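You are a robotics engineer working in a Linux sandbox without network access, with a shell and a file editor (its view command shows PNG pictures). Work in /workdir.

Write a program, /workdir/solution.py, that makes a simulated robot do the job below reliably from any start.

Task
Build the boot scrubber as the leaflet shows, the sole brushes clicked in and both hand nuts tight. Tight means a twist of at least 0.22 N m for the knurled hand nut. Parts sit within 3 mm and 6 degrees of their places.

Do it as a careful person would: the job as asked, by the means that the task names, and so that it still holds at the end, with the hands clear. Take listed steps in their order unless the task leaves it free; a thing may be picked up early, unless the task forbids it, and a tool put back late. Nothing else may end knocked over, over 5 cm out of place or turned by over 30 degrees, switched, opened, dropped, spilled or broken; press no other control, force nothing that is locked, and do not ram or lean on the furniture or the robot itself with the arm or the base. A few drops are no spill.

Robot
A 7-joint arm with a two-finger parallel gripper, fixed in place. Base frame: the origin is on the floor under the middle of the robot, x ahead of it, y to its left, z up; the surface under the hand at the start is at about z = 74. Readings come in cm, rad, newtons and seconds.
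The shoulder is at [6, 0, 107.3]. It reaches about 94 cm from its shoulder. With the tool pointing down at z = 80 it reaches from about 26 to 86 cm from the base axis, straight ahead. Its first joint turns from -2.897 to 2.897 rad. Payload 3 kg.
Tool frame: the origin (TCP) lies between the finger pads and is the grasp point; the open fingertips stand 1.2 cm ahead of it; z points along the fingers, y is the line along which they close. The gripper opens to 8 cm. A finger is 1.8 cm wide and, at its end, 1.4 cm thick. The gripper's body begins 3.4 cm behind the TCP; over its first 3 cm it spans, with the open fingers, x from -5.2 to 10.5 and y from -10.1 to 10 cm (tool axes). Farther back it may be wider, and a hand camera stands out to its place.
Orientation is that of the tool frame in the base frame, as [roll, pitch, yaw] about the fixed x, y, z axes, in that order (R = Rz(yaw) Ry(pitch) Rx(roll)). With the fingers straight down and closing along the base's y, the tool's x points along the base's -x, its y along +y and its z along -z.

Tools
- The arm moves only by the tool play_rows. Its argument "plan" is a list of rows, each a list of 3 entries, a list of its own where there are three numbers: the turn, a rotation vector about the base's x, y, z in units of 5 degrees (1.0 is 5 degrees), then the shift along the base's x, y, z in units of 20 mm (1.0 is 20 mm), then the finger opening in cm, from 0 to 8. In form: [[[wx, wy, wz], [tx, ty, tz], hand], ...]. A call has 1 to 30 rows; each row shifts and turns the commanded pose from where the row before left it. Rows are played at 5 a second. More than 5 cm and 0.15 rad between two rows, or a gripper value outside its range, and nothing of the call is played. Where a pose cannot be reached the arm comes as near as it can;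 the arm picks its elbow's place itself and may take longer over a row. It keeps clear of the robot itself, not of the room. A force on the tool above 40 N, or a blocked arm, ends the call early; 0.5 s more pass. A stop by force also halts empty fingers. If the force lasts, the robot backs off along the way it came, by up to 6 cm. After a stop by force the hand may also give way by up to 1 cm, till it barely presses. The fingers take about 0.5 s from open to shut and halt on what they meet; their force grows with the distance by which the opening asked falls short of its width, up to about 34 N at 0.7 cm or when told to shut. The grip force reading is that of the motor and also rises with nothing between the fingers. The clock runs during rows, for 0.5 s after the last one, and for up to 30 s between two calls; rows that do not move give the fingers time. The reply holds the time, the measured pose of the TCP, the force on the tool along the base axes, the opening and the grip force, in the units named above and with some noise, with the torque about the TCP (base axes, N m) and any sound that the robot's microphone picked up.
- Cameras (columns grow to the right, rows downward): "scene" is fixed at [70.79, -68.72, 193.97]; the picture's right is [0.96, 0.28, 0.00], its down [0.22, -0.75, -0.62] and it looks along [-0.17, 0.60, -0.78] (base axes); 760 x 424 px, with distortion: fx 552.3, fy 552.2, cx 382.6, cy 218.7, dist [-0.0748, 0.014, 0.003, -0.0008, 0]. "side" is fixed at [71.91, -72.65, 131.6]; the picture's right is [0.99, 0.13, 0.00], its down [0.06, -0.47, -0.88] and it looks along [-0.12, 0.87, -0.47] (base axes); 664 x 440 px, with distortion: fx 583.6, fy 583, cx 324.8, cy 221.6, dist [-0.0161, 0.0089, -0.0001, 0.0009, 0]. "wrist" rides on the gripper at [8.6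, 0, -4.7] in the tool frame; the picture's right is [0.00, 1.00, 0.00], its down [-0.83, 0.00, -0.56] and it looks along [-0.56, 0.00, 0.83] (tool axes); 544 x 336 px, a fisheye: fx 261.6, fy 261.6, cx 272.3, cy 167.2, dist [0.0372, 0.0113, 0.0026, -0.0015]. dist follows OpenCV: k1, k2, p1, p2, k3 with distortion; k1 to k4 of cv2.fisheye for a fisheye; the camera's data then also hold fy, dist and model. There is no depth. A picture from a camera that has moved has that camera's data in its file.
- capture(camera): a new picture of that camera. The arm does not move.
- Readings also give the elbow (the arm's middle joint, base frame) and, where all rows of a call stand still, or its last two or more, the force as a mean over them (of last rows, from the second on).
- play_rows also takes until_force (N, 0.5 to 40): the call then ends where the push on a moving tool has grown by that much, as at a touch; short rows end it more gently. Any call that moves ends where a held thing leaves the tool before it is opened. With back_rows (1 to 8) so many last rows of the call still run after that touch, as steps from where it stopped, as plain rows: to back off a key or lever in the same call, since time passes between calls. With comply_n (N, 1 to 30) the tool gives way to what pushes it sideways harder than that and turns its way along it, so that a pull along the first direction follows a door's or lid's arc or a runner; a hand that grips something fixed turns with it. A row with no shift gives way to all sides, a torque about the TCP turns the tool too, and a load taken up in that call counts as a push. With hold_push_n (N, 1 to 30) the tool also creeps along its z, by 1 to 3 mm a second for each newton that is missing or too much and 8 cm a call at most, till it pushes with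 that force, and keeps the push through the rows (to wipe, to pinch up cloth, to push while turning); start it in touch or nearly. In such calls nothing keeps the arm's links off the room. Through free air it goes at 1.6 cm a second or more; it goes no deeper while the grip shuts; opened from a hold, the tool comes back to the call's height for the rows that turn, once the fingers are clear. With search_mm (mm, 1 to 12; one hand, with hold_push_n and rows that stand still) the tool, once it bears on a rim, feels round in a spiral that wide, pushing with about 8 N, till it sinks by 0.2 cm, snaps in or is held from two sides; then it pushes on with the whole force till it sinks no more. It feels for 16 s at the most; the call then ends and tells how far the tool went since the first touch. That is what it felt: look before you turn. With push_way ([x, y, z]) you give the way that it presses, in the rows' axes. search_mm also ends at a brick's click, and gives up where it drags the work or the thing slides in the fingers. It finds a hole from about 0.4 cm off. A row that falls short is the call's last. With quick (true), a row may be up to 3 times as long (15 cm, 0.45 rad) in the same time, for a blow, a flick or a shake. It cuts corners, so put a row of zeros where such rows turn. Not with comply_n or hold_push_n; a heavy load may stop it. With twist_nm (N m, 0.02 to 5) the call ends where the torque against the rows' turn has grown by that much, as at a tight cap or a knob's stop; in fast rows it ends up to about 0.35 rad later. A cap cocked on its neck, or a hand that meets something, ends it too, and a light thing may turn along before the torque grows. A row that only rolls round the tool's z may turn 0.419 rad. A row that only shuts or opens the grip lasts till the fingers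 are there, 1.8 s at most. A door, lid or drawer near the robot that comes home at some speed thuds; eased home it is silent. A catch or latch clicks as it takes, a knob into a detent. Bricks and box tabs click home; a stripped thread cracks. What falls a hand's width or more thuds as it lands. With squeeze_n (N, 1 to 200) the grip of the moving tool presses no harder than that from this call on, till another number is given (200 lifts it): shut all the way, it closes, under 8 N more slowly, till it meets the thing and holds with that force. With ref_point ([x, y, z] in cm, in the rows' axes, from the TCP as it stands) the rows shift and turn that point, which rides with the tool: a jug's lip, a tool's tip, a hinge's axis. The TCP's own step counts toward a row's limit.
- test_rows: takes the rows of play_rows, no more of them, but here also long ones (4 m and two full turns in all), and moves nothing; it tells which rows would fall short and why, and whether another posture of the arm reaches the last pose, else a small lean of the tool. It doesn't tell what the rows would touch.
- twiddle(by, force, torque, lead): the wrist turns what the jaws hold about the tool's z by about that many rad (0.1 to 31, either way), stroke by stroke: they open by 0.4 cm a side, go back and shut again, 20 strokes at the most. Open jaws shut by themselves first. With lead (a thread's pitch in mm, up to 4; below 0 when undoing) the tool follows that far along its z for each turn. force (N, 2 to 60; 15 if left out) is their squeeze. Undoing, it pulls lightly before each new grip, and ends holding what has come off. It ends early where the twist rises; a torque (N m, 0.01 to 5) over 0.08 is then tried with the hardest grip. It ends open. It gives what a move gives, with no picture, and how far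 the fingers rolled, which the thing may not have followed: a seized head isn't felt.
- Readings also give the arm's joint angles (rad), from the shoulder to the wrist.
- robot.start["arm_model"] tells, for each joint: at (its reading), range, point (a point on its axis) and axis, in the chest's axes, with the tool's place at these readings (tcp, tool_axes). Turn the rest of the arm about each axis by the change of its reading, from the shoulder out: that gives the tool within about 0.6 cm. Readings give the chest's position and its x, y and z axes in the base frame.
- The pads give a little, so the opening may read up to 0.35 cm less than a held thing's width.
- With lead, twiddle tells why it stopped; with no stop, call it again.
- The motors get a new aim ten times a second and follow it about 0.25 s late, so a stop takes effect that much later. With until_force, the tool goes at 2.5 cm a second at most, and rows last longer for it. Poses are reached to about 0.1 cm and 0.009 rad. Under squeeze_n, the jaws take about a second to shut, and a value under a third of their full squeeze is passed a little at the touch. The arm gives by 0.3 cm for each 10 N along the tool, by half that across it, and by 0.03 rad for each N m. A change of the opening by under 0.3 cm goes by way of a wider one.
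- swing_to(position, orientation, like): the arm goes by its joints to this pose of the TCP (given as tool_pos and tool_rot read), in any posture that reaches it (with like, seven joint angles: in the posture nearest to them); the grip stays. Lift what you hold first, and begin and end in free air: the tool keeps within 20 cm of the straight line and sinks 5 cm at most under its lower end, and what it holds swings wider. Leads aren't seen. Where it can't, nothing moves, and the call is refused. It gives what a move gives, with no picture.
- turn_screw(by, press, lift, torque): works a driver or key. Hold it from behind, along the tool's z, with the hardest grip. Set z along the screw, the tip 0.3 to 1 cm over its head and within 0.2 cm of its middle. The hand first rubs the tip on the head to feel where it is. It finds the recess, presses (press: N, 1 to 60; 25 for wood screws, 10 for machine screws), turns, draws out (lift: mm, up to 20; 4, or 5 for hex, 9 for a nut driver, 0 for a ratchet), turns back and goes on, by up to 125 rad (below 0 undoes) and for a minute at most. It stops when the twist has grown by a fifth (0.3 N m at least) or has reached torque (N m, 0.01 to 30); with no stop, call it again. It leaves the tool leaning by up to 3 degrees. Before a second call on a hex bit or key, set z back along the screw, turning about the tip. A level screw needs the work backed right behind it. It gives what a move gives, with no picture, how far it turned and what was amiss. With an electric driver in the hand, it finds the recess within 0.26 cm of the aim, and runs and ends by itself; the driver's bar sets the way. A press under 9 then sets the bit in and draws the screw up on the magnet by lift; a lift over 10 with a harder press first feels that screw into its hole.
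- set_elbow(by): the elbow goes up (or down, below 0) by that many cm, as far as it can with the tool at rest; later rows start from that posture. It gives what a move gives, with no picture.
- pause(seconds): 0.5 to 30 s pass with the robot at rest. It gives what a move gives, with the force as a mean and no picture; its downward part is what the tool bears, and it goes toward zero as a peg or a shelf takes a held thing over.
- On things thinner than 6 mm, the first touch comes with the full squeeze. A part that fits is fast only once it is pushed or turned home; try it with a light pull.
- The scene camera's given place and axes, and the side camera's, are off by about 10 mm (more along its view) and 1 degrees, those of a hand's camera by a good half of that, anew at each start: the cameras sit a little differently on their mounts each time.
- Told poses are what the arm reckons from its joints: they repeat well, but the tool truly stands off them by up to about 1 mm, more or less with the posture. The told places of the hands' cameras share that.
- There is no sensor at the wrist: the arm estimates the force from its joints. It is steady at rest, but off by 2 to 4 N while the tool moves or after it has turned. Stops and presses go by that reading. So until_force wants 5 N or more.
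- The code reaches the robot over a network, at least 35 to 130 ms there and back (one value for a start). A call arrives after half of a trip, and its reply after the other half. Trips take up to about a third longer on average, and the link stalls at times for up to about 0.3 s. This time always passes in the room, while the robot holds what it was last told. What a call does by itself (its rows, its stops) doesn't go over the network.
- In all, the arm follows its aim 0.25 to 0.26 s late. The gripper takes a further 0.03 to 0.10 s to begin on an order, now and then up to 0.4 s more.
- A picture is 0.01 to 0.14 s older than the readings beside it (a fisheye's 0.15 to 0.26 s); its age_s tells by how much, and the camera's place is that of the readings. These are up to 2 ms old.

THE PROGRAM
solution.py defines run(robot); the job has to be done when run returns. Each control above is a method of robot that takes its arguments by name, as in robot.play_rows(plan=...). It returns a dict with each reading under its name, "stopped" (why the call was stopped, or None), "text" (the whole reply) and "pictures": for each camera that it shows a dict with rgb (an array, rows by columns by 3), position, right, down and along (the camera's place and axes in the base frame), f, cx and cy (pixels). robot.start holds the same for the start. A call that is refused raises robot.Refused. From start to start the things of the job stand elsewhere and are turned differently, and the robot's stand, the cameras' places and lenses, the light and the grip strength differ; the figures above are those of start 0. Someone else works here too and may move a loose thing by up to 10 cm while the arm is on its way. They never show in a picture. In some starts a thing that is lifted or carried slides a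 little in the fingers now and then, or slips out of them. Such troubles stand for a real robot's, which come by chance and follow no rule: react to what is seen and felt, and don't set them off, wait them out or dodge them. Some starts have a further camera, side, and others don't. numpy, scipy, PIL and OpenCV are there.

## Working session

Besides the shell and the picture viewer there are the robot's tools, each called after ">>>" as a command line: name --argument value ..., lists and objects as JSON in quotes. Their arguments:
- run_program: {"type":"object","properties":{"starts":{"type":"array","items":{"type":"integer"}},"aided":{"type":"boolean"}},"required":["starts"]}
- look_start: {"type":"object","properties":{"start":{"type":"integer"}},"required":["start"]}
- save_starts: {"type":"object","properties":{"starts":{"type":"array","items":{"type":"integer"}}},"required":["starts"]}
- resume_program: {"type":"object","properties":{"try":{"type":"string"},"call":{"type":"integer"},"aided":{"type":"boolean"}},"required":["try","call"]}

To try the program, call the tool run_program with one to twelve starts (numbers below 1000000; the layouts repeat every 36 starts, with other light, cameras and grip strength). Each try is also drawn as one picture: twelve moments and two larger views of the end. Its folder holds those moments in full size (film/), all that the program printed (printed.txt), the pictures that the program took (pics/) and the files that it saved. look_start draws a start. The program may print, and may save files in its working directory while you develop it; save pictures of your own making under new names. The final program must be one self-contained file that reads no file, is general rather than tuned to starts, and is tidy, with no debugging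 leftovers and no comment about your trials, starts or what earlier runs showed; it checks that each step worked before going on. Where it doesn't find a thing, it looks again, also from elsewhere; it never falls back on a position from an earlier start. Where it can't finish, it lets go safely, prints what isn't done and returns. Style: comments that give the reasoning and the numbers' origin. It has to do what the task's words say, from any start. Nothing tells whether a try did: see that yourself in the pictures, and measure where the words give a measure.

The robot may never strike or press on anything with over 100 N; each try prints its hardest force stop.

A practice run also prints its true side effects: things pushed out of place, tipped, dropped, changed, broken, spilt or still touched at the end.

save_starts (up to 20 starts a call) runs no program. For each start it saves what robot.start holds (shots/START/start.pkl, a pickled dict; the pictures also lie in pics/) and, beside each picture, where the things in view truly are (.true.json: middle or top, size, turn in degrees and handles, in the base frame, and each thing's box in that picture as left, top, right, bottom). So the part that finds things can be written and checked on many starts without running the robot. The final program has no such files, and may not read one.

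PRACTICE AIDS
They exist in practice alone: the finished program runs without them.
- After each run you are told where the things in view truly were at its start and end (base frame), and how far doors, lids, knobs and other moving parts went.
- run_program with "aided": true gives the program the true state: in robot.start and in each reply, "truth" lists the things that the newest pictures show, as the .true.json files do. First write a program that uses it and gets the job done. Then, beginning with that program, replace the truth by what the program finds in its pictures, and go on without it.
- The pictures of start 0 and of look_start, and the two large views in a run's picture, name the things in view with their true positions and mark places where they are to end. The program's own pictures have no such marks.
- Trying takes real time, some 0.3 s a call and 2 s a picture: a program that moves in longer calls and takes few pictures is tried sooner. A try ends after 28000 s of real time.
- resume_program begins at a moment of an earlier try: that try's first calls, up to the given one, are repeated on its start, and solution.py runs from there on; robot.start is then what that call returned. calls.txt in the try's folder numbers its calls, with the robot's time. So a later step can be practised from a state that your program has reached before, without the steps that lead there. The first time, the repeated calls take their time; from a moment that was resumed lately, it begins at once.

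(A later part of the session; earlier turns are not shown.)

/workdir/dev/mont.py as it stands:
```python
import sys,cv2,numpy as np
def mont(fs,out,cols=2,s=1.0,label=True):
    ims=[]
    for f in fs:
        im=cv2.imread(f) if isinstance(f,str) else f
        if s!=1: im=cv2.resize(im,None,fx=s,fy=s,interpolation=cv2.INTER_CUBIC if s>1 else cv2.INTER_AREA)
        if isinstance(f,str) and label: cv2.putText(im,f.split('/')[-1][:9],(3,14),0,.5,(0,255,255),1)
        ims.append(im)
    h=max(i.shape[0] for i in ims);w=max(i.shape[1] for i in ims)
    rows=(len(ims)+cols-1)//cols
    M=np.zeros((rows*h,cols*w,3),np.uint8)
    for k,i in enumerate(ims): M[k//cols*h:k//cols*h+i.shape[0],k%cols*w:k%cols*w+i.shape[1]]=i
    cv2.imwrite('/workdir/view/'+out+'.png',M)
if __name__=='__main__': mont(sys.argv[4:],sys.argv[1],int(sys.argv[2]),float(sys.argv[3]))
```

```bash
cd /workdir && cat src/30_fit.py src/40_find.py
```

```text
# ---------------------------------------------------------------------------------------------
# Fitting models to pictures
# ---------------------------------------------------------------------------------------------

def contrast(views, shape, pose, shifts=np.zeros((1, 3)), probe=None):
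    """For each shift of the pose, how clearly the features drop across its edges (up to 1).

    The two samples lie `probe` inside and outside of an edge, so errors of that size don't hurt.
    """
    probe = probe or shape.probe
    total, count = np.zeros(len(shifts)), np.zeros(len(shifts))
    for view in views:
        for feature, points, normals, _ in shape.edges(pose.inv(view.pose.p)):
            inner = view.project(pose(points - probe * normals) + shifts[:, None])
            outer = view.project(pose(points + probe * normals) + shifts[:, None])
            seen = view.sample('clear', outer) * view.sample('clear', inner)
            drop = np.clip(view.sample(feature, inner) - view.sample(feature, outer), -1, 1)
            total += (drop * seen).sum(1)
            count += 0.7 * seen.sum(1) + 0.3 * len(points)  # hiding an edge mustn't pay
    return total / np.maximum(count, 1)


class Matches:
    """A model's edge points, each paired with the picture's edge within `reach` pixels of it."""

    def __init__(self, view, shape, pose, reach):
        self.view, self.expected = view, 0
        found, eye = [], pose.inv(view.pose.p)
        steps = np.arange(-np.ceil(reach) - 3, np.ceil(reach) + 3.1, 0.5)
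        for feature, points, normals, slack in shape.edges(eye) + shape.details(eye):
            pixels = view.project(pose(points))
            per_cm = (view.project(pose(points + 0.02 * normals)) - pixels) / 0.02
            across, weights = unit(per_cm), 1 / (1 + slack * np.linalg.norm(per_cm, axis=1))
            lines = pixels[:, None] + across[:, None] * steps[:, None]
            # The feature says whether an edge is of the right kind. Its exact place is taken
            # from the plain colours, whose steepest slope stays put in a blurred picture.
            slope = gaussian_filter1d(view.sample('rgb', lines), 1.5, axis=1, order=1)
            slope = np.linalg.norm(slope, axis=2)
            values = view.sample(feature or 'bright', lines)
            drop = np.roll(values, 4, 1) - np.roll(values, -4, 1)
            before, after = np.roll(slope, 1, 1), np.roll(slope, -1, 1)
            merit = ((slope >= before) & (slope > after) & (abs(steps) <= reach)) * np.sqrt(slope)
            merit *= ramp(drop if feature else abs(drop), 0.25, 0.8) * np.exp(-0.5 * (steps / reach) ** 2)
            best = np.arange(len(points)), merit.argmax(1)
            bend = np.minimum(before[best] - 2 * slope[best] + after[best], -1e-6)
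            offset = steps[best[1]] + 0.25 * (before[best] - after[best]) / bend
            seen = view.sample('clear', pixels) > 0.5
            good = seen & (merit[best] > 0)
            found.append([a[good] for a in (points, pixels + across * offset[:, None], across, weights)])
            self.expected += 0.7 * seen.sum() + 0.3 * len(points)
        self.points, self.pixels, self.across, self.weights = map(np.concatenate, zip(*found))

    def errors(self, pose):
        offsets = self.view.project(pose(self.points)) - self.pixels
        return (offsets * self.across).sum(1) * self.weights


def soften(errors, scale=0.7):
    """Pixel errors reshaped so that least squares all but ignores wrong pairs (Cauchy loss)."""
    return np.sign(errors) * scale * np.sqrt(np.log1p((errors / scale) ** 2))


def refine(views, shape, pose, leeway, reaches=(5, 3, 2), expected=None):
    """Fits a pose to the edges. Returns it, with the share of its edge points that were found.

    leeway: by how much (3 shifts, 3 turns, own axes) it may be off the expected pose.
    """
    expected = expected or pose
    start = expected.inv @ pose
    six = np.concatenate([start.p, turn_vector(start.R)])
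    for reach in reaches:
        matches = [Matches(view, shape, pose, reach) for view in views]

        def errors(six):
            trial = expected.nudged(six)
            return np.concatenate([soften(m.errors(trial)) for m in matches] + [six / leeway])

        six = least_squares(errors, six, x_scale=leeway, max_nfev=8).x
        pose = expected.nudged(six)
    found = sum((abs(m.errors(pose)) < 1).sum() for m in matches)
    return pose, found / max(sum(m.expected for m in matches), 1)


def best_guesses(views, shape, poses, shifts, probe=None, count=1):
    """Of the poses, each at its best shift, the few with the highest contrast."""
    ranked = []
    for pose in poses:
        scores = contrast(views, shape, pose, shifts, probe)
        ranked.append((scores.max(), pose.shifted(shifts[scores.argmax()])))
    return [pose for _, pose in sorted(ranked, key=lambda entry: -entry[0])[:count]]


def calibrate(views, camera, plate):
    """Finds the wrist camera's mount and the plate's pose together. Returns the plate's pose.

    The mount is told only to about 0.6 cm and 0.6 degrees. Its error turns with the hand while
    the plate stays, so views from several sides tell the two apart.
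    """
    leeway = np.array([0.6] * 6 + [5, 5, 0.05, 0.1, 0.1, 10])
    numbers, flat = np.zeros(12), plate
    for reach in (14, 7, 3, 2):
        matches = [Matches(view, PLATE, plate, reach) for view in views]

        def errors(numbers):
            camera.mount = Pose().nudged(numbers[:6])
            trial = flat.nudged(numbers[6:])
            return np.concatenate([soften(m.errors(trial), reach / 4) for m in matches]
                                  + [numbers / leeway])

        numbers = least_squares(errors, numbers, max_nfev=15).x
        camera.mount, plate = Pose().nudged(numbers[:6]), flat.nudged(numbers[6:])
        for view in views:
            view.cache.pop('clear')
    return plate


# ---------------------------------------------------------------------------------------------
# Finding things
# ---------------------------------------------------------------------------------------------

def balance(camera, colours, true_colour):
    """Sets the camera's gains so that the middle one of these colours comes out as the true one."""
    gains = np.median(true_colour / unit(colours.reshape(-1, 3) + 1), axis=0)
    camera.gains = gains / gains.mean()


def spot_plate(view):
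    """The plate to within a few cm from one picture, its front toward the robot, or None."""
    spots = grid(span(10, 90, 1.5), span(-60, 60, 1.5), [BENCH_Z + BOARD.size[2]])
    patch = grid(span(-10, 10, 4), span(-10, 10, 4), [PLATE_TOP])
    pixels = view.project(spots[:, None] + patch)
    green = (view.sample('green', pixels) * view.sample('clear', pixels)).mean(1)
    poses = [Pose(R=turn(Z * yaw)) for yaw in range(0, 180, 5)]
    plate = best_guesses([view], PLATE, poses, spots[np.argsort(-green)[:300]], 1.2)[0]
    if plate.R[:, 1] @ (plate.p - SHOULDER) < 0:
        plate = plate @ Pose(R=turn(180 * Z))
    return plate if contrast([view], PLATE, plate, probe=1.2)[0] > 0.5 else None


def spot_leaflet(views, plate):
    """The leaflet stands somewhere behind the plate, facing it."""
    poses = [plate @ Pose([0, 0, 12.3], turn(Z * yaw) @ turn(60 * X)) for yaw in range(-15, 16, 3)]
    shifts = grid(span(-24, 24, 1.5), span(23, 47, 1.5), [0]) @ plate.R.T
    guess = best_guesses(views, LEAFLET, poses, shifts, 1.0)[0]
    return refine(views, LEAFLET, guess, np.array([2, 0.5, 1, 0.5, 2, 1]), (10, 5, 3))[0]


CELL = 0.25  # of the plan views; a sleeve's shining end is two cells wide


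def plan_view(views, feature, points):
    """The feature at the points as a mean over the views, in which the near ones count most."""
    total, weights = 0.0, 1e-9
    for view in views:
        pixels = view.project(points)
        weight = view.sample('clear', pixels) * (30 / np.linalg.norm(points - view.pose.p, axis=-1)) ** 4
        total, weights = total + weight * view.sample(feature, pixels), weights + weight
    return (total / weights).astype(np.float32)


def likely_spots(views, shape, ground, axes):
    """Upright poses at which a plan view shows the shape's outline, the likeliest first.

    ground: rows and columns of points on the bench, a CELL apart along the first two axes.
    The plan is drawn at the height of the outline, where all views agree on it.
    """
    edges = [edge for edge in shape.edges(1000 * Z) if len(edge.points)]
    plans = [np.pad(plan_view(views, edge.feature, ground + shape.level * Z), 32, 'edge') for edge in edges]
    rows, columns = ground.shape[:2]
    scores = np.zeros((len(shape.yaws), rows, columns), np.float32)
    for score, yaw in zip(scores, shape.yaws):
        for plan, edge in zip(plans, edges):
            pairs = edge.points[:, None] + shape.probe * edge.normals[:, None] * [[-1], [1]]
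            for pair in np.round(pairs @ turn(Z * yaw).T / CELL).astype(int) + 32:
                inner, outer = (plan[i:i + rows, j:j + columns] for i, j, _ in pair)
                score += np.clip(inner - outer, -1, 1)
    best = scores.max(0) / sum(len(edge.points) for edge in edges)
    peaks = np.argwhere((best == maximum_filter(best, 9)) & (best > 0.2))
    return [Pose(ground[i, j], axes @ turn(Z * shape.yaws[scores[:, i, j].argmax()]))
            for i, j in sorted(peaks, key=lambda peak: -best[tuple(peak)])]


def nearest_views(views, point, count=4):
    showing = [view for view in views if view.shows(point)]
    return sorted(showing, key=lambda view: np.linalg.norm(view.pose.p - point))[:count]


def about(point, vector):
    """The motion that turns things about a point by a rotation vector."""
    return Pose(point, turn(vector)) @ Pose(-point)


def best_fit(views, shape, starts, leeway, reaches=(4, 3, 2)):
    """The best of the fits from several starts, as (merit, pose). A faultless fit has merit 1."""
    fits = [refine(views, shape, start, np.array(leeway), reaches) for start in starts]
    return max((((share + contrast(views, shape, pose)[0]) / 2, pose) for pose, share in fits), key=first)


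def fit_held(view, shape, expected):
    """The part in the fingers, as (merit, pose). It can only slide and turn between the pads."""
    tool = view.tool
    poses = [about(tool.p, tool.R[:, 1] * pitch) @ expected for pitch in range(-24, 25, 6)]
    shifts = grid(span(-1.4, 1.4, 0.2), [0], span(-0.6, 1.0, 0.2)) @ tool.R.T
    starts = [expected] + best_guesses([view], shape, poses, shifts, shape.probe / 2, count=3)
    return best_fit([view], shape, starts, (0.4, 0.1, 0.3, 0.4, 4, 0.4), (10, 6, 3))
```

```bash
cd /workdir && cat src/50_arm.py src/60_bench.py
```

```text
# ---------------------------------------------------------------------------------------------
# The arm
# ---------------------------------------------------------------------------------------------

EYE = np.array([8.6, 0.0, -4.7])    # the wrist camera in the tool frame, and the way it looks
SIGHT = unit(np.array([-0.56, 0.0, 0.83]))
ROLL_RANGE = (-209, 119)            # of the last joint


def posture(tool):
    """A guess at the arm's posture, elbow up: the forearm's frame, and the last joint's angle.

    By the arm's model the links are 32.7 and 39.3 long, and the forearm's axis is bent by 12
    degrees. The last joint sits 8.8 beyond the wrist and 20.7 behind the TCP.
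    """
    joint = tool.p - 20.7 * tool.axis
    onward = unit(joint - SHOULDER)
    wrist = joint - 8.8 * unit(onward - (onward @ tool.axis) * tool.axis)
    distance, back = np.linalg.norm(SHOULDER - wrist), unit(SHOULDER - wrist)
    side = unit(np.cross(back, Z))
    rise = np.degrees(np.arccos(np.clip((distance ** 2 + 39.3 ** 2 - 32.7 ** 2) / (2 * 39.3 * distance), -1, 1)))
    along, bent = turn(np.outer([rise, 0.8 * (rise + 12)], side)) @ back
    roll = (heading(-bent @ tool.R * [-1, 1, 1]) + 225) % 360 - 225
    return Pose(wrist, np.column_stack([along, side, np.cross(along, side)])), roll


def wrist_roll(tool):
    return posture(tool)[1]


def reach_margin(tool):
    """What is to spare of the elbow's range, which keeps the wrist 20.0 to 71.9 from the shoulder,
    or of the last joint's, in tens of degrees. This sorts out poses; test_rows has the last word.
    """
    forearm, roll = posture(tool)
    distance = np.linalg.norm(forearm.p - SHOULDER)
    return min(distance - 20.0, 71.9 - distance, (roll - ROLL_RANGE[0]) / 10, (ROLL_RANGE[1] - roll) / 10)


def lean_and_yaw(tool):
    """The tool's turn as a lean about x and y and a yaw, counted the way the last joint is wound."""
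    lean = swing(-Z, tool.axis)
    roughly = heading(tool.p - SHOULDER) - wrist_roll(tool)
    return lean + Z * (roughly + (heading(-(turn(-lean) @ tool.R)[:, 0]) - roughly + 180) % 360 - 180)


def path(poses, step=4.0, angle=7.5):
    """Small steps through the poses, the first left out, never turning past the last joint's stop."""
    steps = []
    for a, b in zip(poses, poses[1:]):
        start, end = lean_and_yaw(a), lean_and_yaw(b)
        count = max(np.linalg.norm(b.p - a.p) / step, np.linalg.norm(end - start) / angle)
        for t in np.linspace(0, 1, int(np.ceil(count - 1e-6)) + 1)[1:]:
            turns = start + t * (end - start)
            steps.append(Pose(a.p + t * (b.p - a.p), turn(turns * [1, 1, 0]) @ turn(turns * Z) @ DOWN))
    return steps


def looking_at(target, distance, yaw, pitch):
    """The tool pose with the target in the middle of the picture. Pitch 34 looks straight down."""
    R = turn(Z * yaw) @ turn(Y * pitch) @ DOWN
    return Pose(target - R @ (EYE + distance * SIGHT), R)


class Arm:
    """The robot's controls, in terms of poses, and its latest readings."""

    def __init__(self, robot):
        self.robot, self.camera = robot, Camera()
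        self.sounds = []
        self.read(robot.pause(seconds=0.5))
        self.hand = min(self.opening, 8.0)  # the opening asked for

    def read(self, reply):
        self.tool = Pose(reply['tool_pos'], Rotation.from_euler('xyz', reply['tool_rot']).as_matrix())
        self.opening, self.rolled = reply['opening'], np.degrees(reply['joint angles'][6])
        self.force, self.torque = np.array(reply['contact_force']), np.array(reply['wrist_torque'])
        self.sounds += re.findall('[a-z]+', str(reply.get('heard') or ''))
        return reply['stopped']

    def rows(self, poses):
        return [[(turn_vector(b.R @ a.R.T) / 5).tolist(), ((b.p - a.p) / 2).tolist(), self.hand]
                for a, b in zip([self.tool] + poses, poses)]

    def play(self, poses, rest=0, **options):
        """Goes through the poses, a row each, and rests so many rows. Returns why it was stopped."""
        rows = self.rows(poses) + [[[0, 0, 0], [0, 0, 0], self.hand]] * rest
        for start in range(0, len(rows), 30):
            stopped = self.read(self.robot.play_rows(plan=rows[start:start + 30], **options))
            if stopped:
                return stopped
        return None

    def move(self, poses, step=4.0, rest=1):
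        """Goes through free air; any stop is a surprise."""
        stopped = self.play(path([self.tool] + poses, step), rest)
        if stopped or self.tool.gap(poses[-1])[0] > 1.5:
            raise Failed(f'the arm stopped on its way ({stopped})')

    def feel(self, poses, force, step=0.5):
        """Goes slowly through the poses till the push has grown by the force. Returns why it stopped."""
        return self.play(path([self.tool] + poses, step, 4.0), until_force=force)

    def roll(self, place, by, pace, lead=0.0, **options):
        """Sets the hand upright at the place and rolls it clockwise, sinking by `lead` for each turn."""
        upright = turn(swing(self.tool.axis, -Z)) @ self.tool.R
        poses = [Pose(place - lead * angle / 360 * Z, turn(-angle * Z) @ upright)
                 for angle in np.linspace(0, by, int(abs(by) / pace) + 2)]
        return self.play(path([self.tool, poses[0]]) + poses[1:], 1, **options)

    def twist(self, readings):
        """The torque about the vertical, as a mean of so many readings."""
        values = [self.torque[2]]
        while len(values) < readings:
            self.read(self.robot.pause(seconds=0.5))
            values.append(self.torque[2])
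        return np.mean(values)

    def settle(self, goal):
        """Goes to a near goal and takes out the millimetre that the joints' friction leaves."""
        for _ in range(2):
            distance, angle = self.tool.gap(goal)
            if distance > 0.04 or angle > 0.4:
                self.move([goal], step=1.5)

    def fingers(self, opening, **options):
        self.hand = float(min(opening, 8.0))
        self.play([], rest=2, **options)

    def can_follow(self, poses):
        rows = self.rows(path([self.tool] + poses, 25.0, 60.0))
        return not rows or 'fall short' not in self.robot.test_rows(plan=rows)['text']

    def look(self):
        picture = self.robot.capture(camera='wrist')['pictures']['wrist']
        return View(picture, self.camera, self.tool, self.opening)


# ---------------------------------------------------------------------------------------------
# What is known of the bench, and where the hand has room
# ---------------------------------------------------------------------------------------------

Part = namedtuple('Part', 'shape pose views')  # a loose part and the pictures that show it there
Held = namedtuple('Held', 'shape pose')        # a part in the fingers, in the tool's frame

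HAND_BOXES = [
    ((-2.4, -10.1, -6.0), (2.4, 10.1, -3.4)),   # the palm, which widens toward the flange
    ((-3.1, -10.3, -10.3), (3.1, 10.3, -6.0)),
    ((-5.2, -1.6, -10.3), (7.0, 1.6, -5.0)),    # the camera's stalk, and the box opposite
    ((7.0, -1.6, -10.3), (12.0, 1.6, -3.4)),    # the camera
    ((-4.5, -9.8, -14.5), (4.5, 9.8, -10.3)),   # the last link with its handle and plug
    ((-5.5, -5.5, -28.0), (5.5, 5.5, -14.5)),
]
FOREARM_BOX = ((-6, -12, -6), (39, 12, 6))


def box_distance(points, boxes):
    """The distance of the nearest point from the boxes; below zero where one is inside."""
    boxes = np.array(boxes)
    out = np.maximum(boxes[:, 0] - points[:, None], points[:, None] - boxes[:, 1])
    return (np.linalg.norm(np.maximum(out, 0), axis=2) + np.minimum(out.max(2), 0)).min(initial=99)


class Bench:
    def __init__(self, plate):
        self.plate, self.board = plate, plate.shifted(-BOARD.height * Z)
        self.leaflet = None
        self.loose = []   # Parts
        self.fitted = []  # entries of STEPS

    def ground(self, points, margin=0.0):
        """The height of the bench, board or plate under the points."""
        return (self.board.p[2] + BOARD.height * BOARD.covers(self.board, points, margin)
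                + PLATE_TOP * PLATE.covers(self.plate, points, margin))

    def resting(self, shape, pose):
        skin = pose(shape.skin)
        return pose.shifted(Z * (self.ground(skin) - skin[:, 2]).max())

    def obstacles(self, without=None):
        """Points on everything that stands up from the ground."""
        own = [box_skin((x - 0.55, y - 0.55, 0), (x + 0.55, y + 0.55, POST_TOP), 1.1) for x, y in POSTS]
        own += [box_skin((x - 1.2, SLOT_Y - 1.2, 0), (x + 1.2, SLOT_Y + 1.2, SLOT_TOP), 1.2) for x in (-6, 6)]
        own += [seat(shape.skin) for shape, seat in self.fitted]
        points = [self.plate(np.concatenate(own))]
        for part in self.loose:
            if part is not without:
                points.append(part.pose(part.shape.skin))
                if part.shape is BAR:
                    points.append(part.pose(box_skin((-5.5, -1.3, 0), (5.5, 1.3, 1.3), 1.3)))  # holder
        if self.leaflet:
            card = self.leaflet(box_skin(LEAFLET.low - [0.5, 0.5, -0.2], LEAFLET.high + [0.5, 0.5, 0], 1.5))
            rims = card[abs(self.leaflet.inv(card)[:, 0]) > LEAFLET.high[0]]
            points += [card] + [rims - share * (rims[:, 2:] - BENCH_Z) * Z for share in span(0.1, 1, 0.1)]
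        return np.concatenate(points)

    def room(self, tool, opening, obstacles, held=None):
        """The narrowest gap between the arm, with what it holds, and the things around."""
        near = tool.inv(obstacles[np.linalg.norm(obstacles - tool((0, 0, -10)), axis=1) < 22])
        fingers = finger_boxes(opening)
        corners = tool(np.concatenate([grid(*zip(*box)) for box in fingers[::3] + HAND_BOXES]))
        above = corners[:, 2] - self.ground(corners, 0.3)
        # Heights are known better than places, so the fingertips' gap to the ground counts fourfold.
        gaps = [box_distance(near, fingers + HAND_BOXES), 4 * above[:16].min(), above[16:].min(),
                box_distance(posture(tool)[0].inv(obstacles), [FOREARM_BOX])]
        if held:
            gaps.append(box_distance(held.pose.inv(near), [(held.shape.low, held.shape.high)]))
        return min(gaps)

    def missing(self, shape):
        return sum(s is shape for s, _ in STEPS) - sum(entry[0] is shape for entry in self.fitted + self.loose)

    def taken(self, point):
        """Whether something known is at this spot already."""
        things = [part[:2] for part in self.loose] + [(s, self.plate @ seat) for s, seat in self.fitted]
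        x, y, _ = self.plate.inv(point)
        at_slot = np.hypot(abs(x) - 6, y - SLOT_Y) < 2
        return at_slot or any(shape.covers(pose, point, 0.4) for shape, pose in things)

    def fit_lying(self, views, shape, upright):
        """Fits a part that stands level or leans over the board's edge, as (merit, pose)."""
        shifts = grid(*[shape.probe * span(-2, 2, 0.7)] * 2, [0])
        starts = best_guesses(views, shape, [upright], shifts)
        merit, pose = best_fit(views, shape, starts, (1, 1, 0.06, 0.3, 0.3, 10))
        around = self.ground(upright.p + (shape.high[0] + 0.5) * SPOKES)
        if shape.tilts and around.max() > self.ground(upright.p, -0.5):
            hinge = unit(np.cross(around @ SPOKES, Z))
            poses = [self.resting(shape, about(upright(shape.level * Z), hinge * tilt) @ upright)
                     for tilt in shape.tilts]
            starts = best_guesses(views, shape, poses, shifts, count=2)
            leaning = best_fit(views, shape, starts, (1, 1, 0.12, 1.5, 1.5, 10))
            return max((merit, pose), leaning, key=first)
        return merit, pose

    def take_stock(self, views, low, high):
        """Finds the loose parts anew within a rectangle of the plate's frame."""
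        xs, ys = np.arange(low[0], high[0], CELL), np.arange(low[1], high[1], CELL)
        ground = self.plate(grid(xs, ys, [0])).reshape(len(xs), len(ys), 3)
        ground[..., 2] = self.ground(ground)
        places = [self.plate.inv(part.pose.p)[:2] for part in self.loose]
        self.loose = [part for part, place in zip(self.loose, places)
                      if (place < np.add(low, 3)).any() or (place > np.add(high, -3)).any()]
        # The plainest go first, so that a hub isn't taken for a sleeve, nor bristles for a nut.
        for shape in [*RINGS, BRUSH, BAR, NUT, SLEEVE]:
            if not self.missing(shape):
                continue
            fits = []
            for spot in likely_spots(views, shape, ground, self.plate.R):
                near = nearest_views(views, spot(shape.middle))
                tried = any(shape.covers(part.pose, spot.p) for _, part in fits)
                if near and not tried and not self.taken(spot.p):
                    merit, pose = self.fit_lying(near, shape, spot)
                    fits.append((merit, Part(shape, pose, near)))
                if len(fits) > self.missing(shape) + 2:
                    break
            note('stock', shape, fits)
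            for merit, part in sorted(fits, key=first, reverse=True):
                if merit > shape.least_merit and self.missing(shape) and not self.taken(part.pose.p):
                    self.loose.append(part)
```

```bash
cd /workdir && cat src/70_job.py; cat dev/tail_log.py; cat dev/build.sh
```

```text
# ---------------------------------------------------------------------------------------------
# The job
# ---------------------------------------------------------------------------------------------

# Views as (x, y in the plate's frame, distance, yaw, pitch). Every spot of the bench is in two or
# three of them; those of the plate are turned far apart for the calibration.
OVERVIEW = (0, 9, 40, 0, 14)
SURVEY = [(0, 0, 32, 150, 22), (0, 0, 32, 80, 10), (-33, -6, 28, 50, 22), (-33, 16, 28, 20, 22),
          (4, 18, 28, 0, 15), (4, -12, 26, 0, 25), (0, 0, 32, -80, 10), (33, -6, 28, -50, 22),
          (30, 19, 29, -30, 15)]
WHOLE_BENCH = (-62, -28), (54, 44)
HOVER = 6.0       # the last look before a grip is taken from this far back along the fingers
PLAY = 1.6        # the fingers open this much wider than the part that they come down on
RELEASE = 0.6     # and this much to let go, which still fits between two seated brushes
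THREAD_LEAD = 0.2


def approach(tool):
    """The poses of a pick: back along the fingers, at the grip, and lifted."""
    return [tool.shifted(-HOVER * tool.axis), tool, tool.shifted(5 * Z)]


class Job:
    def __init__(self, robot):
        self.robot, self.arm = robot, Arm(robot)
        self.bench, self.held = None, None

    # --- Getting about

    def route(self, goal, *onward):
        """The lowest way to the goal that leaves 2 cm to everything, or None."""
        start, obstacles = self.arm.tool, self.bench.obstacles()
        opening = max(self.arm.opening, self.arm.hand)

        def free(poses, gap):
            return all(reach_margin(pose) > -0.5 and self.bench.room(pose, opening, obstacles, self.held) > gap
                       for pose in path(poses, 2.5))

        over_plate = Pose(self.bench.plate.p, turn(Z * heading(self.bench.plate.R[:, 1])) @ DOWN)
        for via, height in itertools.product(([], [over_plate]), (8, 12, 16, 20, 24, 29, 34)):
            high = [pose.shifted(max(BENCH_Z + height - pose.p[2], 0) * Z) for pose in [start, *via, goal]]
            if (free(high, 2.0) and free([start, high[0]], 0.1) and free([high[-1], goal], 0.1)
                    and self.arm.can_follow([*high, goal, *onward])):
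                return high + [goal]
        return None

    def go_to_any(self, goals):
        """Goes to the first of the poses that can be got to, and returns its index."""
        for index, poses in enumerate(goals[:12]):
            way = self.route(*poses)
            if way:
                self.arm.move(way, rest=2)
                return index
        raise Failed('there is no way for the hand to get there')

    def rise(self, by):
        self.arm.move([self.arm.tool.shifted(by * Z)], step=1.5, rest=0)

    # --- Looking

    def view_of(self, x, y, distance, yaw, pitch):
        plate = self.bench.plate
        goals = [looking_at(plate((x, y, 0)), distance + back, heading(plate.R[:, 1]) + yaw, pitch + more)
                 for back in (0, 8) for more in (0, -8, 8, -16, 16, -24, 24)]
        self.go_to_any([[goal] for goal in goals if reach_margin(goal) > 1])
        return self.arm.look()

    def views_of(self, places):
        views, self.arm.hand = [], 8.0
        for place in places:
            try:
                views.append(self.view_of(*place))
            except Failed as why:
                print(f'A view is left out: {why}.')
        return views

    def glimpses(self):
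        """Pictures in which to seek the plate: the fixed cameras', then the hand's from high up."""
        pictures = self.robot.start['pictures']
        yield from (pictures[name] for name in ('scene', 'side') if name in pictures)
        for direction in (0, 45, -45):
            towards = turn(Z * direction)
            self.arm.move([Pose(SHOULDER + towards @ (42, 0, 5), towards @ turn(20 * Y) @ DOWN)], rest=2)
            yield from (self.robot.capture(camera=name)['pictures'][name] for name in ('wrist', 'scene'))

    def survey(self):
        """Finds the plate, the camera's mount, the leaflet and the loose parts."""
        self.rise(max(BENCH_Z + 30 - self.arm.tool.p[2], 0))  # above the leaflet's top
        for picture in self.glimpses():
            view = View(picture, Camera())
            balance(view.camera, view.rgb, 1.0)  # the room is mostly grey
            plate = spot_plate(view)
            if plate:
                break
        else:
            raise Failed('the plate is nowhere to be seen')
        self.bench = Bench(plate)
        view = self.view_of(*OVERVIEW)
        flanks = plate(grid((-30, -26, -22, 22, 26, 30), span(-8, 8, 2), [0]))
        balance(view.camera, view.at('rgb', flanks), BOARD_COLOUR)
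        self.bench = Bench(spot_plate(view) or plate)
        self.bench.leaflet = spot_leaflet([view], self.bench.plate)
        views = [view] + self.views_of(SURVEY)
        self.bench = bench = Bench(calibrate(views, view.camera, self.bench.plate))
        bench.board = refine(views, BOARD, bench.board, np.array([3, 3, 0.01, 0.02, 0.02, 3]), (12, 6, 3))[0]
        bench.leaflet = spot_leaflet(views, bench.plate)
        bench.take_stock(views, *WHOLE_BENCH)
        note('survey', bench.plate, bench.board, bench.leaflet, view.camera.mount, view.camera.gains)

    def look_around(self, point):
        """Takes stock anew as far round a point as a part may have been moved, and a little more."""
        x, y, _ = self.bench.plate.inv(point)
        yaw = heading(point - SHOULDER) - heading(self.bench.plate.R[:, 1])
        views = self.views_of([(x, y, 28, yaw + side, 10) for side in (-50, 50)])
        self.bench.take_stock(views, (x - 17, y - 17), (x + 17, y + 17))

    def track_plate(self, view):
        """The plate is loose, so it is measured again in each picture by which a part is put on it."""
        plate, share = refine([view], PLATE, self.bench.plate, np.array([0.3, 0.3, 0.02, 0.01, 0.01, 1]), (8, 4, 2))
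        note('plate', share, self.bench.plate.inv @ plate)
        if share < 0.25:
            raise Failed('the plate is not where it was')
        self.bench.plate = plate

    # --- Picking up and putting down

    def grips_on(self, part):
        """The grips that have room and are in reach, as (cost, tool, grip), the best first."""
        shape, obstacles, options = part.shape, self.bench.obstacles(without=part), []
        for grip in sorted(shape.grips, key=lambda grip: grip.cost):
            if options and grip.cost > min(options, key=first)[0] + 1.5 / len(options):
                break
            for spin in shape.spins:
                tool = part.pose @ Pose(R=turn(Z * spin)) @ grip.pose
                way = [tool.shifted(by) for by in (0 * Z, -3 * tool.axis, -HOVER * tool.axis, 3 * Z, 8 * Z, 14 * Z)]
                reach = min(map(reach_margin, way))
                if reach < 0.1:
                    continue
                room = min(self.bench.room(pose, shape.width + PLAY, obstacles) for pose in way)
                if room > 0.2:
                    turning = abs(wrist_roll(tool) - self.arm.rolled)
                    cost = (grip.cost + 3 * ramp(room, 1.2, 0.2) + ramp(reach, 1.5, 0) + turning / 400
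                            + angle_between(tool.axis, -Z) / 100)
                    options.append((cost, tool, grip))
        return sorted(options, key=first)

    def look_closely(self, part):
        """Measures the part again from just above, or finds that it has been moved."""
        view, shape = self.arm.look(), part.shape
        self.bench.loose.remove(part)
        merit, pose = best_fit([view], shape, [part.pose], (0.5, 0.5, 0.04, 0.3, 0.3, 5), (9, 5, 3))
        note('close', shape, merit, part.pose, pose)
        if merit < shape.least_merit or pose.gap(part.pose)[0] > 0.5:
            raise Failed('it is not where it was seen')
        tilt = 0.3 + angle_between(pose.axis, Z) / 5
        views = [view] + part.views
        part = Part(shape, refine(views, shape, pose, np.array([0.1, 0.1, 0.06, tilt, tilt, 2]), (4, 2))[0], views)
        self.bench.loose.append(part)
        return part

    def fetch(self, shape):
        arm, bench = self.arm, self.bench
        if not any(part.shape is shape for part in bench.loose):
            bench.take_stock(self.views_of(SURVEY[1:]), *WHOLE_BENCH)
        parts = [part for part in bench.loose if part.shape is shape]
        options = sorted(((cost, tool, part) for part in parts for cost, tool, _ in self.grips_on(part)), key=first)
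        if not options:
            raise Failed('the fingers cannot get at one' if parts else 'none is to be seen')
        arm.hand = shape.width + PLAY
        part = options[self.go_to_any([approach(tool) for _, tool, _ in options])][2]
        part = self.look_closely(part)
        options = sorted(self.grips_on(part), key=lambda option: option[0] + option[1].gap(arm.tool)[1] / 10)
        if not options:
            raise Failed('the fingers cannot get at it')
        cost, tool, grip = options[0]
        if tool.gap(arm.tool)[1] > 12:
            self.go_to_any([approach(tool)])
        note('grip', shape, cost, part.pose, tool)
        stopped = arm.feel([tool.shifted(-4 * tool.axis), tool], 8)
        if arm.tool.gap(tool)[0] > 0.4:
            raise Failed(f'the fingers did not get down beside it ({stopped})')
        arm.fingers(0)
        if abs(arm.opening - shape.width) > 0.45:
            raise Failed(f'the fingers closed to {arm.opening:.1f} cm')
        bench.loose.remove(part)
        self.held = Held(shape, grip.pose.inv)
        self.rise(5)
        if not grip.square:
            raise Regrip('it could only be reached askew')

    def put_down(self):
        """Stands the part on a free spot of the board, where it can be gripped from straight above."""
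        arm, bench, (shape, in_hand) = self.arm, self.bench, self.held
        obstacles, options = bench.obstacles(), []
        spots = bench.board(grid(span(-33, 33, 2), span(-9, 9, 2), [BOARD.height]))
        spots = spots[~PLATE.covers(bench.plate, spots, shape.high[0] + 2)]
        gaps = np.linalg.norm(spots[:, None, :2] - obstacles[::3, :2], axis=2).min(1) - shape.high[0]
        awkward = np.maximum(abs(np.linalg.norm((spots - SHOULDER)[:, :2], axis=1) - 55) - 20, 0)
        costs = 4 * ramp(gaps, 4, 0) + awkward + np.linalg.norm(spots - arm.tool.p, axis=1) / 50
        for index, spin in itertools.product(np.argsort(costs)[:8], range(0, 360, 30)):
            pose = Pose(spots[index], turn(Z * spin))
            tool = pose @ in_hand.inv
            way = [tool.shifted(rise * Z) for rise in (0.3, 4, 9)]
            if all(reach_margin(p) > 1 and bench.room(p, shape.width + PLAY, obstacles, self.held) > 0.5 for p in way):
                options.append((costs[index] + tool.gap(arm.tool)[1] / 200, tool, pose))
        options.sort(key=first)
        _, tool, pose = options[self.go_to_any([[tool.shifted(3 * Z), tool] for _, tool, _ in options])]
        arm.feel([tool.shifted(-0.5 * Z)], 6)
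        self.let_go(PLAY)
        self.rise(6)
        self.look_around(pose.p)

    def let_go(self, wider=RELEASE):
        self.arm.fingers(max(self.arm.opening, self.held.shape.width) + wider)
        self.held = None

    # --- Putting parts in their places

    def stop_height(self, tool, obstacles):
        """How far above the pose the hand has to stop, as when the post's top nears the palm."""
        for rise in np.arange(10, -0.1, -0.25):
            if self.bench.room(tool.shifted(rise * Z), self.held.shape.width + RELEASE, obstacles) < 0.15:
                return rise + 0.25
        return 0.0

    def carry_over(self, seat):
        """Brings the part over its seat and measures both there. Returns the tool pose that seats it."""
        arm, bench, (shape, in_hand) = self.arm, self.bench, self.held
        obstacles, options = bench.obstacles(), []
        above = (POST_TOP + 4.5 - seat.p[2]) * Z
        for spin in shape.spins:
            turned = seat @ Pose(R=turn(Z * spin))
            tool = bench.plate @ turned @ in_hand.inv
            roll = wrist_roll(tool)
            if min(reach_margin(tool), reach_margin(tool.shifted(above))) > 1 and (shape is not NUT or roll < -20):
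                cost = abs(roll - arm.rolled) / 200 + self.stop_height(tool, obstacles)
                options.append((cost, tool.shifted(above), turned))
        options.sort(key=first)
        turned = options[self.go_to_any([[goal, goal.shifted(-above)] for _, goal, _ in options])][2]
        view = arm.look()
        self.track_plate(view)
        merit, pose = fit_held(view, shape, view.tool @ in_hand)
        note('held', shape, merit, in_hand, view.tool.inv @ pose)
        if merit > 0.3:
            self.held = Held(shape, view.tool.inv @ pose)
        return bench.plate @ turned @ self.held.pose.inv

    def lower(self, tool, start, end, force=6):
        """Lines up `start` above the pose and feels down to `end` above it. Returns the height left."""
        arm = self.arm
        arm.move([Pose((*tool.p[:2], max(arm.tool.p[2] - 2, tool.p[2] + start)), tool.R), tool.shifted(start * Z)], 2.0)
        arm.settle(tool.shifted(start * Z))
        stopped = arm.feel([tool.shifted(end * Z)], force, step=0.4)
        note('lower', end, bool(stopped), arm.tool.p - tool.p, arm.force)
        return arm.tool.p[2] - tool.p[2]

    def fit_brush(self, seat, tool):
        """Lays the brush into its pocket and then presses it home with the shut fingertips.

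        Pressing it in while it is held would do, but opening the loaded fingers can spring it out.
        """
        arm = self.arm
        stop = max(self.stop_height(tool, self.bench.obstacles()), 0.25)
        if stop > 0.6:
            raise Regrip('it is held too slanted to pass between its neighbours')
        if self.lower(tool, 1.6, stop) > stop + 0.25:
            raise Failed("it came down on the pocket's rim")
        arm.sounds.clear()
        self.let_go()
        upright = turn(swing(tool.axis, -Z)) @ tool.R
        top = Pose((self.bench.plate @ seat)((0, 0, BRUSH.height + 1.2)), upright)
        arm.move([arm.tool.shifted(4 * Z)], step=1.5, rest=0)
        arm.hand = 1.0
        for along in (0, 2.5, -2.5):
            spot = top.shifted(along * self.bench.plate.R[:, 0])
            arm.move([spot.shifted(1.2 * Z)], rest=2)
            arm.feel([spot.shifted(-0.6 * Z)], 14, step=0.25)
            note('press', list(arm.sounds), arm.tool.p - spot.p, arm.force)
            arm.move([spot.shifted(1.2 * Z)], step=0.6, rest=0)
            if arm.sounds[-1:] == ['snap']:
                return
        raise Failed('it did not click in')

    def thread_on(self, seat, tool):
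        """Takes a sleeve or ring as far down the post as the palm allows; it slides the rest."""
        stop = self.stop_height(tool, self.bench.obstacles())
        tip = POST_TOP - seat.p[2]
        if self.lower(tool, tip + 0.7, stop + 0.25) > tip - 0.9:
            raise Failed("it came down on the post's top")
        self.let_go(PLAY)

    def fit_bar(self, seat, tool):
        if self.lower(tool, SLOT_TOP, -0.4, 8) > 0.15:
            raise Failed('it did not go down into the slots')
        self.let_go(PLAY)

    def screw_on(self, seat, tool):
        """Starts the nut on its thread, runs it down stroke by stroke and tightens it."""
        arm, post = self.arm, self.bench.plate @ seat
        tip = POST_TOP - seat.p[2]
        height = self.lower(tool, tip + 0.7, tip - 0.7)
        start = arm.tool
        stopped = arm.play([(about(post.p, -angle * Z) @ start).shifted(-THREAD_LEAD * angle / 360 * Z)
                            for angle in range(8, 121, 8)])
        note('started', height, stopped, arm.force, arm.torque)
        self.let_go(PLAY)
        height = tip - 0.25
        for _ in range(12):
            grip = post((0, 0, max(height, 0) + 1.8))
            turned, twist = self.stroke(grip, 300, 23)
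            height -= THREAD_LEAD * turned / 360
            if turned < 290 or twist > 0.2:
                if self.stroke(post((0, 0, max(height, 0) + 1.8)), 70, 4, readings=4)[1] > 0.3:
                    arm.fingers(NUT.width + PLAY, squeeze_n=200)
                    return
        raise Failed('it does not get tight')

    def stroke(self, grip, angle, pace, readings=1):
        """Grips the nut with the wrist wound back and turns it clockwise, by `pace` degrees a row.

        Returns the angle turned and the twist that the nut then holds against the fingers.
        """
        arm = self.arm
        arm.roll(grip, ROLL_RANGE[0] + 15 - arm.rolled, 23)
        arm.fingers(0, squeeze_n=18)
        if abs(arm.opening - NUT.width) > 0.45:
            raise Failed('the nut is not on its post')
        start, width = arm.rolled, arm.opening
        stopped = arm.roll(grip, angle, pace, THREAD_LEAD, twist_nm=0.4)
        turned, loaded = arm.rolled - start, arm.twist(readings)
        force = arm.force
        arm.fingers(NUT.width + PLAY)
        twist = loaded - arm.twist(readings)
        note('stroke', width, turned, twist, bool(stopped), force - arm.force)
        return turned, twist

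    def check(self, shape, seat):
        arm = self.arm
        self.arm.move([Pose((*arm.tool.p[:2], max(arm.tool.p[2] + 3, self.bench.plate.p[2] + POST_TOP + 4)), arm.tool.R)], 2.5, rest=2)
        view = arm.look()
        note('check', shape, self.bench.plate @ seat)

    def fit_one(self, shape, seat):
        fit = {BRUSH: self.fit_brush, BAR: self.fit_bar, NUT: self.screw_on}.get(shape, self.thread_on)
        for _ in range(3):
            try:
                if not self.held:
                    self.fetch(shape)
                tool = self.carry_over(seat)
                if shape is NUT and angle_between(tool.axis, -Z) > 12:
                    raise Regrip('it is held too slanted to be turned')
                fit(seat, tool)
                self.check(shape, seat)
                self.bench.fitted.append((shape, seat))
                return
            except Regrip as why:
                print(f'The {shape.name} is gripped anew: {why}.')
                self.put_down()
            except Failed as why:
                print(f'Trouble with the {shape.name}: {why}.')
                self.recover()
        raise Failed(f'the {shape.name} could not be fitted')

    def recover(self):
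        arm = self.arm
        if self.held and abs(arm.opening - self.held.shape.width) > 0.45:
            self.held = None
        if not self.held and arm.hand < arm.opening:
            arm.fingers(arm.opening + RELEASE)
        place = arm.tool.p
        self.rise(max(self.bench.plate.p[2] + POST_TOP + 5 - place[2], 0))
        if not self.held:
            self.look_around(place)


def run(robot):
    job = Job(robot)
    try:
        job.survey()
        for shape, seat in STEPS:
            job.fit_one(shape, seat)
        print('The boot scrubber is built.')
    except (Failed, robot.Refused) as why:
        print(f'Stopped: {why}.')


# ---- dev logging
import pickle as _pk, traceback as _tb, time as _time
class _Log:
    def __init__(s, r):
        s.r = r; s.start = r.start; s.Refused = r.Refused; s.log = [('start', {}, s.slim(r.start))]
    def slim(s, d):
        d = dict(d); d['pictures'] = {k: {a: b for a, b in p.items() if a != 'rgb'} for k, p in d.get('pictures', {}).items()}
        return d
    def __getattr__(s, n):
        def f(**k):
            d = getattr(s.r, n)(**k); s.log.append((n, k, s.slim(d))); return d
        return f
_run = run
def _plain(x):
    if isinstance(x, Pose): return {'p': x.p, 'R': x.R}
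    if isinstance(x, Shape): return x.name
    if isinstance(x, View): return None
    if isinstance(x, (list, tuple)): return [_plain(y) for y in x]
    return x
def note(*a): NOTES.append((len(_R.log), _plain(a)))
def run(robot):
    global _R
    _R = r = _Log(robot); t = _time.time(); c = _time.process_time()
    try: _run(r)
    except Exception: print(_tb.format_exc())
    _pk.dump(r.log, open('log.pkl', 'wb')); _pk.dump(NOTES, open('notes.pkl', 'wb')); print('real', round(_time.time() - t), 'cpu', round(_time.process_time() - c))
cd /workdir; cat src/[0-9]*.py > dev/main.py; cat dev/main.py "$@" > solution.py
```

```bash
cd /workdir/dev && cat lib.py; python3 notes.py 013_start27 survey,plate,held,lower,press; cat ../runs/013_start27/printed.txt
```

```text
from main import *
import main, cam, pickle, glob, time, os, leaf2
from mont import mont
np.set_printoptions(precision=2,suppress=True,linewidth=200,legacy='1.25')
def rundir(r): return sorted(glob.glob(f'/workdir/runs/{r}'))[-1]
def views(run,camera=None):
    run=rundir(run); camera=camera or Camera(); L=pickle.load(open(run+'/log.pkl','rb')); fs=sorted(glob.glob(run+'/pics/*_wrist.png'),key=lambda f:int(os.path.basename(f).split('_')[0])); out=[]
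    caps=[]; last=None
    for i,(n,k,d) in enumerate(L):
        if 'tool_pos' in d: last=d
        if n=='capture' and k['camera']=='wrist': caps.append((i,d,last))
    for f,(i,d,last) in zip(fs[-len(caps):],caps):
        p=dict(d['pictures']['wrist']); p['rgb']=cv2.imread(f)[:,:,::-1]
        v=View(p,camera,Pose(last['tool_pos'],Rotation.from_euler('xyz',last['tool_rot']).as_matrix()),last['opening']); v.file=f; v.truth=d.get('truth'); v.i=i; out.append(v)
    return out
def draw(v,items,s=1,crop=None,reach=None):
    im=np.clip(v.rgb*v.camera.gains,0,255).astype(np.uint8)[:,:,::-1]; o=np.zeros(2)
    if crop is not None:
        c,h,out=crop; c=v.project(c); s=out/(2*h); o=c-h
        im=cv2.warpAffine(im,np.array([[s,0,-o[0]*s],[0,s,-o[1]*s]]),(out,out),flags=cv2.INTER_CUBIC)
    else: im=cv2.warpAffine(im,np.array([[s,0,0],[0,s,0.]]),(int(im.shape[1]*s),int(im.shape[0]*s)),flags=cv2.INTER_CUBIC)
    for sh,P in items:
        e=P.inv(v.pose.p)
        for E in sh.edges(e)+sh.details(e):
            for u in (v.project(P(E.points))-o)*s: cv2.circle(im,tuple(np.round(u).astype(int).tolist()),1,(0,255,0),-1)
        if reach:
            for u in (Matches(v,sh,P,reach).pixels-o)*s: cv2.circle(im,tuple(np.round(u).astype(int).tolist()),1,(255,0,255),-1)
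    return im
def closeup(v,sh,P,out=260,reach=None,m=.75):
    c=P(sh.middle); h=max(sh.size)*m*262/np.linalg.norm(c-v.pose.p)
    return draw(v,[(sh,P)],crop=(c,h,out),reach=reach)
KEY={'sole brush':'brush','mud bar':'mud','spacer sleeve':'sleeve','hand nut':'nut'}
def nearest_truth(T,sh,P):
    c=P(sh.middle); C=[t for t in T if KEY.get(sh.name,'ring') in t['name']]
    if not C: return np.full(3,99.),{'tilt':-1,'yaw':0}
    t=min(C,key=lambda t:np.linalg.norm(c-t['centre'])); return c-t['centre'],t
32 survey [45.55 13.9 74.56][ -0. 0. -89.9] [45.54 13.92 73.97][ -0. 0. -90.] [78.42 9.53 87.22][ 44. -51. -88.5] [ 0.43 0.12 -1.47][-0.3 0.6 -0.4] [0.98 1. 1.02]
41 plate 0.65 [ 0.02 0.02 -0.02][ 0. 0. -0.1]
41 held brush 0.67 [0.15 0.07 0.04][-0. -0.1 -0.1]
45 lower 0.25 False [ 0.07 -0.07 0.25] [ 2.9 -1.7 -0.4]
49 press ['snap'] [ 0.07 -0.02 0.13] [-2.3 -2.5 3.1]
61 plate 0.58 [ 0.02 0. -0. ][ 0. -0. 0.]
61 held brush 0.63 [ 0.14 0.03 -0.2 ][-0. 0. -0.]
63 lower 0.25 False [ 0.02 -0. 0.32] [ 1.2 -2. 0.7]
67 press ['snap'] [-0.01 0.04 0.13] [0.7 0. 0.9]
79 plate 0.51 [-0.05 -0.04 -0. ][-0. -0. -0.2]
79 held brush 0.40 [-0.09 0.09 -0. ][-0. -1. -0.]
83 lower 0.25 True [-0.05 0.01 0.46] [-0.8 1. -0.2]
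87 press ['snap'] [0.07 0.01 0.14] [-0.9 -1.1 1.2]
99 plate 0.61 [0.07 0.02 0.02][ 0. -0. 0.2]
99 held brush 0.39 [ 0.07 -0.12 -0.07][-0. 1.4 0.1]
103 lower 0.25 True [0.01 0.01 0.46] [-0.6 1.4 1.4]
107 press ['snap'] [0.07 0.03 0.1 ] [ 0.2 0.3 -0.3]
119 plate 0.60 [-0.06 -0.01 -0.01][-0. 0. 0.]
119 held sleeve 0.69 [ 0.19 -0.08 -0.09][ 0.1 -2. 0. ]
121 lower 6.00 True [0.1 0.1 8.8] [1.4 1.1 1.2]
133 plate 0.80 [0.03 0.03 0. ][ 0. 0. -0.]
133 held sleeve 0.64 [ 0.47 0.15 -0.11][-0.1 -2.9 -0. ]
135 lower 6.00 True [-0. -0. 10.3] [-0.6 0.1 -1.4]
139 plate 0.76 [0.01 0. 0.01][-0. 0. 0.]
139 held sleeve 0.75 [ 0. -0. 0.03][-0.1 -1. -0. ]
143 lower 6.00 True [-0.1 0. 10.2] [-0.9 0.2 -0.5]
147 plate 0.78 [ 0. 0.01 -0.01][ 0. -0. -0.]
147 held sleeve 0.74 [-0.14 0.01 0.03][-0.1 0.4 -0. ]
151 lower 6.00 True [-0. 0. 8.7] [1.2 0.8 0. ]
163 plate 0.75 [-0.03 0.01 -0.01][0. 0. 0.1]
163 held d ring 0.65 [-0.31 0.2 0.25][-0.1 -1.7 -0. ]
167 lower 4.00 True [ 0.2 -0. 7. ] [ 1.3 0.5 -0.3]
179 plate 0.63 [ 0.01 -0.05 0.01][ 0. 0. -0.]
179 held d ring 0.65 [ 0.67 0.08 -0.37][-0.1 -0.6 -0. ]
183 lower 3.25 True [ 0. -0. 8.1] [-0.7 0.4 -0.3]
187 plate 0.67 [ 0.04 -0. 0. ][ 0. 0. -0.]
187 held d ring 0.62 [-0.05 0.05 0.08][-0. -2.2 -0. ]
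191 lower 3.50 True [0. 0. 8.2] [-0.3 -0.1 2.1]
195 plate 0.68 [ 0. -0.02 0.01][ 0. 0. -0.]
195 held d ring 0.65 [-0.72 0.07 0.61][ 0. -0.4 0. ]
199 lower 4.00 True [ 0.2 -0. 5.7] [ 1.4 -1. 1.3]
211 plate 0.65 [-0.07 0.05 -0.01][0. 0. 0.]
211 held e ring 0.65 [-0.2 0.21 0.23][-0. -2.5 0. ]
215 lower 1.50 True [0. 0. 4.6] [0.6 0.7 1.5]
227 plate 0.67 [ 0.05 -0.04 0. ][0. 0. 0.]
227 held e ring 0.68 [-0.45 0.15 0.24][-0. -1.5 0. ]
229 lower 1.50 True [0.1 0. 6.3] [ 2.2 -0.5 1.2]
233 plate 0.67 [-0.03 -0.01 0.01][0. 0. 0.]
233 held e ring 0.69 [-0.13 0. 0.11][-0. 1.1 0. ]
237 lower 1.75 True [ 0. -0. 6.5] [0.2 0.3 0.9]
241 plate 0.66 [ 0.03 -0.03 0.01][ 0. 0. -0.1]
241 held e ring 0.68 [ 0.1 0.03 -0.04][ 0. -0.6 0. ]
245 lower 1.75 True [0.1 0. 6.3] [ 1.4 -1.2 1.6]
Trouble with the spacer sleeve: it came down on the post's top.
Trouble with the spacer sleeve: it came down on the post's top.
Trouble with the red ring: it came down on the post's top.
Trouble with the red ring: it came down on the post's top.
Trouble with the blue ring: it came down on the post's top.
Trouble with the blue ring: it came down on the post's top.
Trouble with the blue ring: it came down on the post's top.
Stopped: the blue ring could not be fitted.
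real 514 cpu 42
```

```bash
cd /workdir/dev && python3 notes.py 013_start15 started,stroke 0 400
```

```text
271 started 1.20 None [ 3.7 -4.6 -5.3] [ 0.29 0.52 -0.41]
276 stroke 3.65 220.59 0.03 True [0.5 0.6 0. ]
286 stroke 3.74 66.86 -0.03 False [ 2.3 -2.2 0.8]
290 stroke 3.74 275.99 0.04 False [ 3.6 -4.4 0. ]
300 stroke 3.72 66.52 0.07 False [ 0.3 -4.9 -0.2]
304 stroke 3.70 223.11 0.02 True [ 0.2 0.6 -0.1]
314 stroke 3.77 66.35 0.02 False [-1.4 -4.8 -0.3]
318 stroke 3.72 202.83 0.03 True [0.6 1.2 0.4]
328 stroke 3.70 45.55 -0.04 True [-0.4 -0.5 -0.1]
332 stroke 3.65 277.54 0.00 False [0.5 1.2 0. ]
342 stroke 3.74 66.75 0.01 False [ 0.1 -0.3 0.1]
346 stroke 3.74 142.61 0.03 True [ 0.3 -0.6 0.8]
356 stroke 3.72 66.75 -0.05 False [-0.8 -0.6 3.1]
360 stroke 3.74 278.51 -0.07 False [ 0.3 -5.3 -0.3]
370 stroke 3.67 67.09 -0.03 False [-1.1 -0.7 1.2]
374 stroke 3.65 278.86 0.10 False [-5.4 -1.4 2. ]
384 stroke 3.70 66.18 0.08 False [-2. -0.4 2.1]
388 stroke 3.77 173.09 -0.01 True [-2.5 1.3 0.4]
398 stroke 3.74 39.36 0.13 True [3. 0.3 0.7]
```

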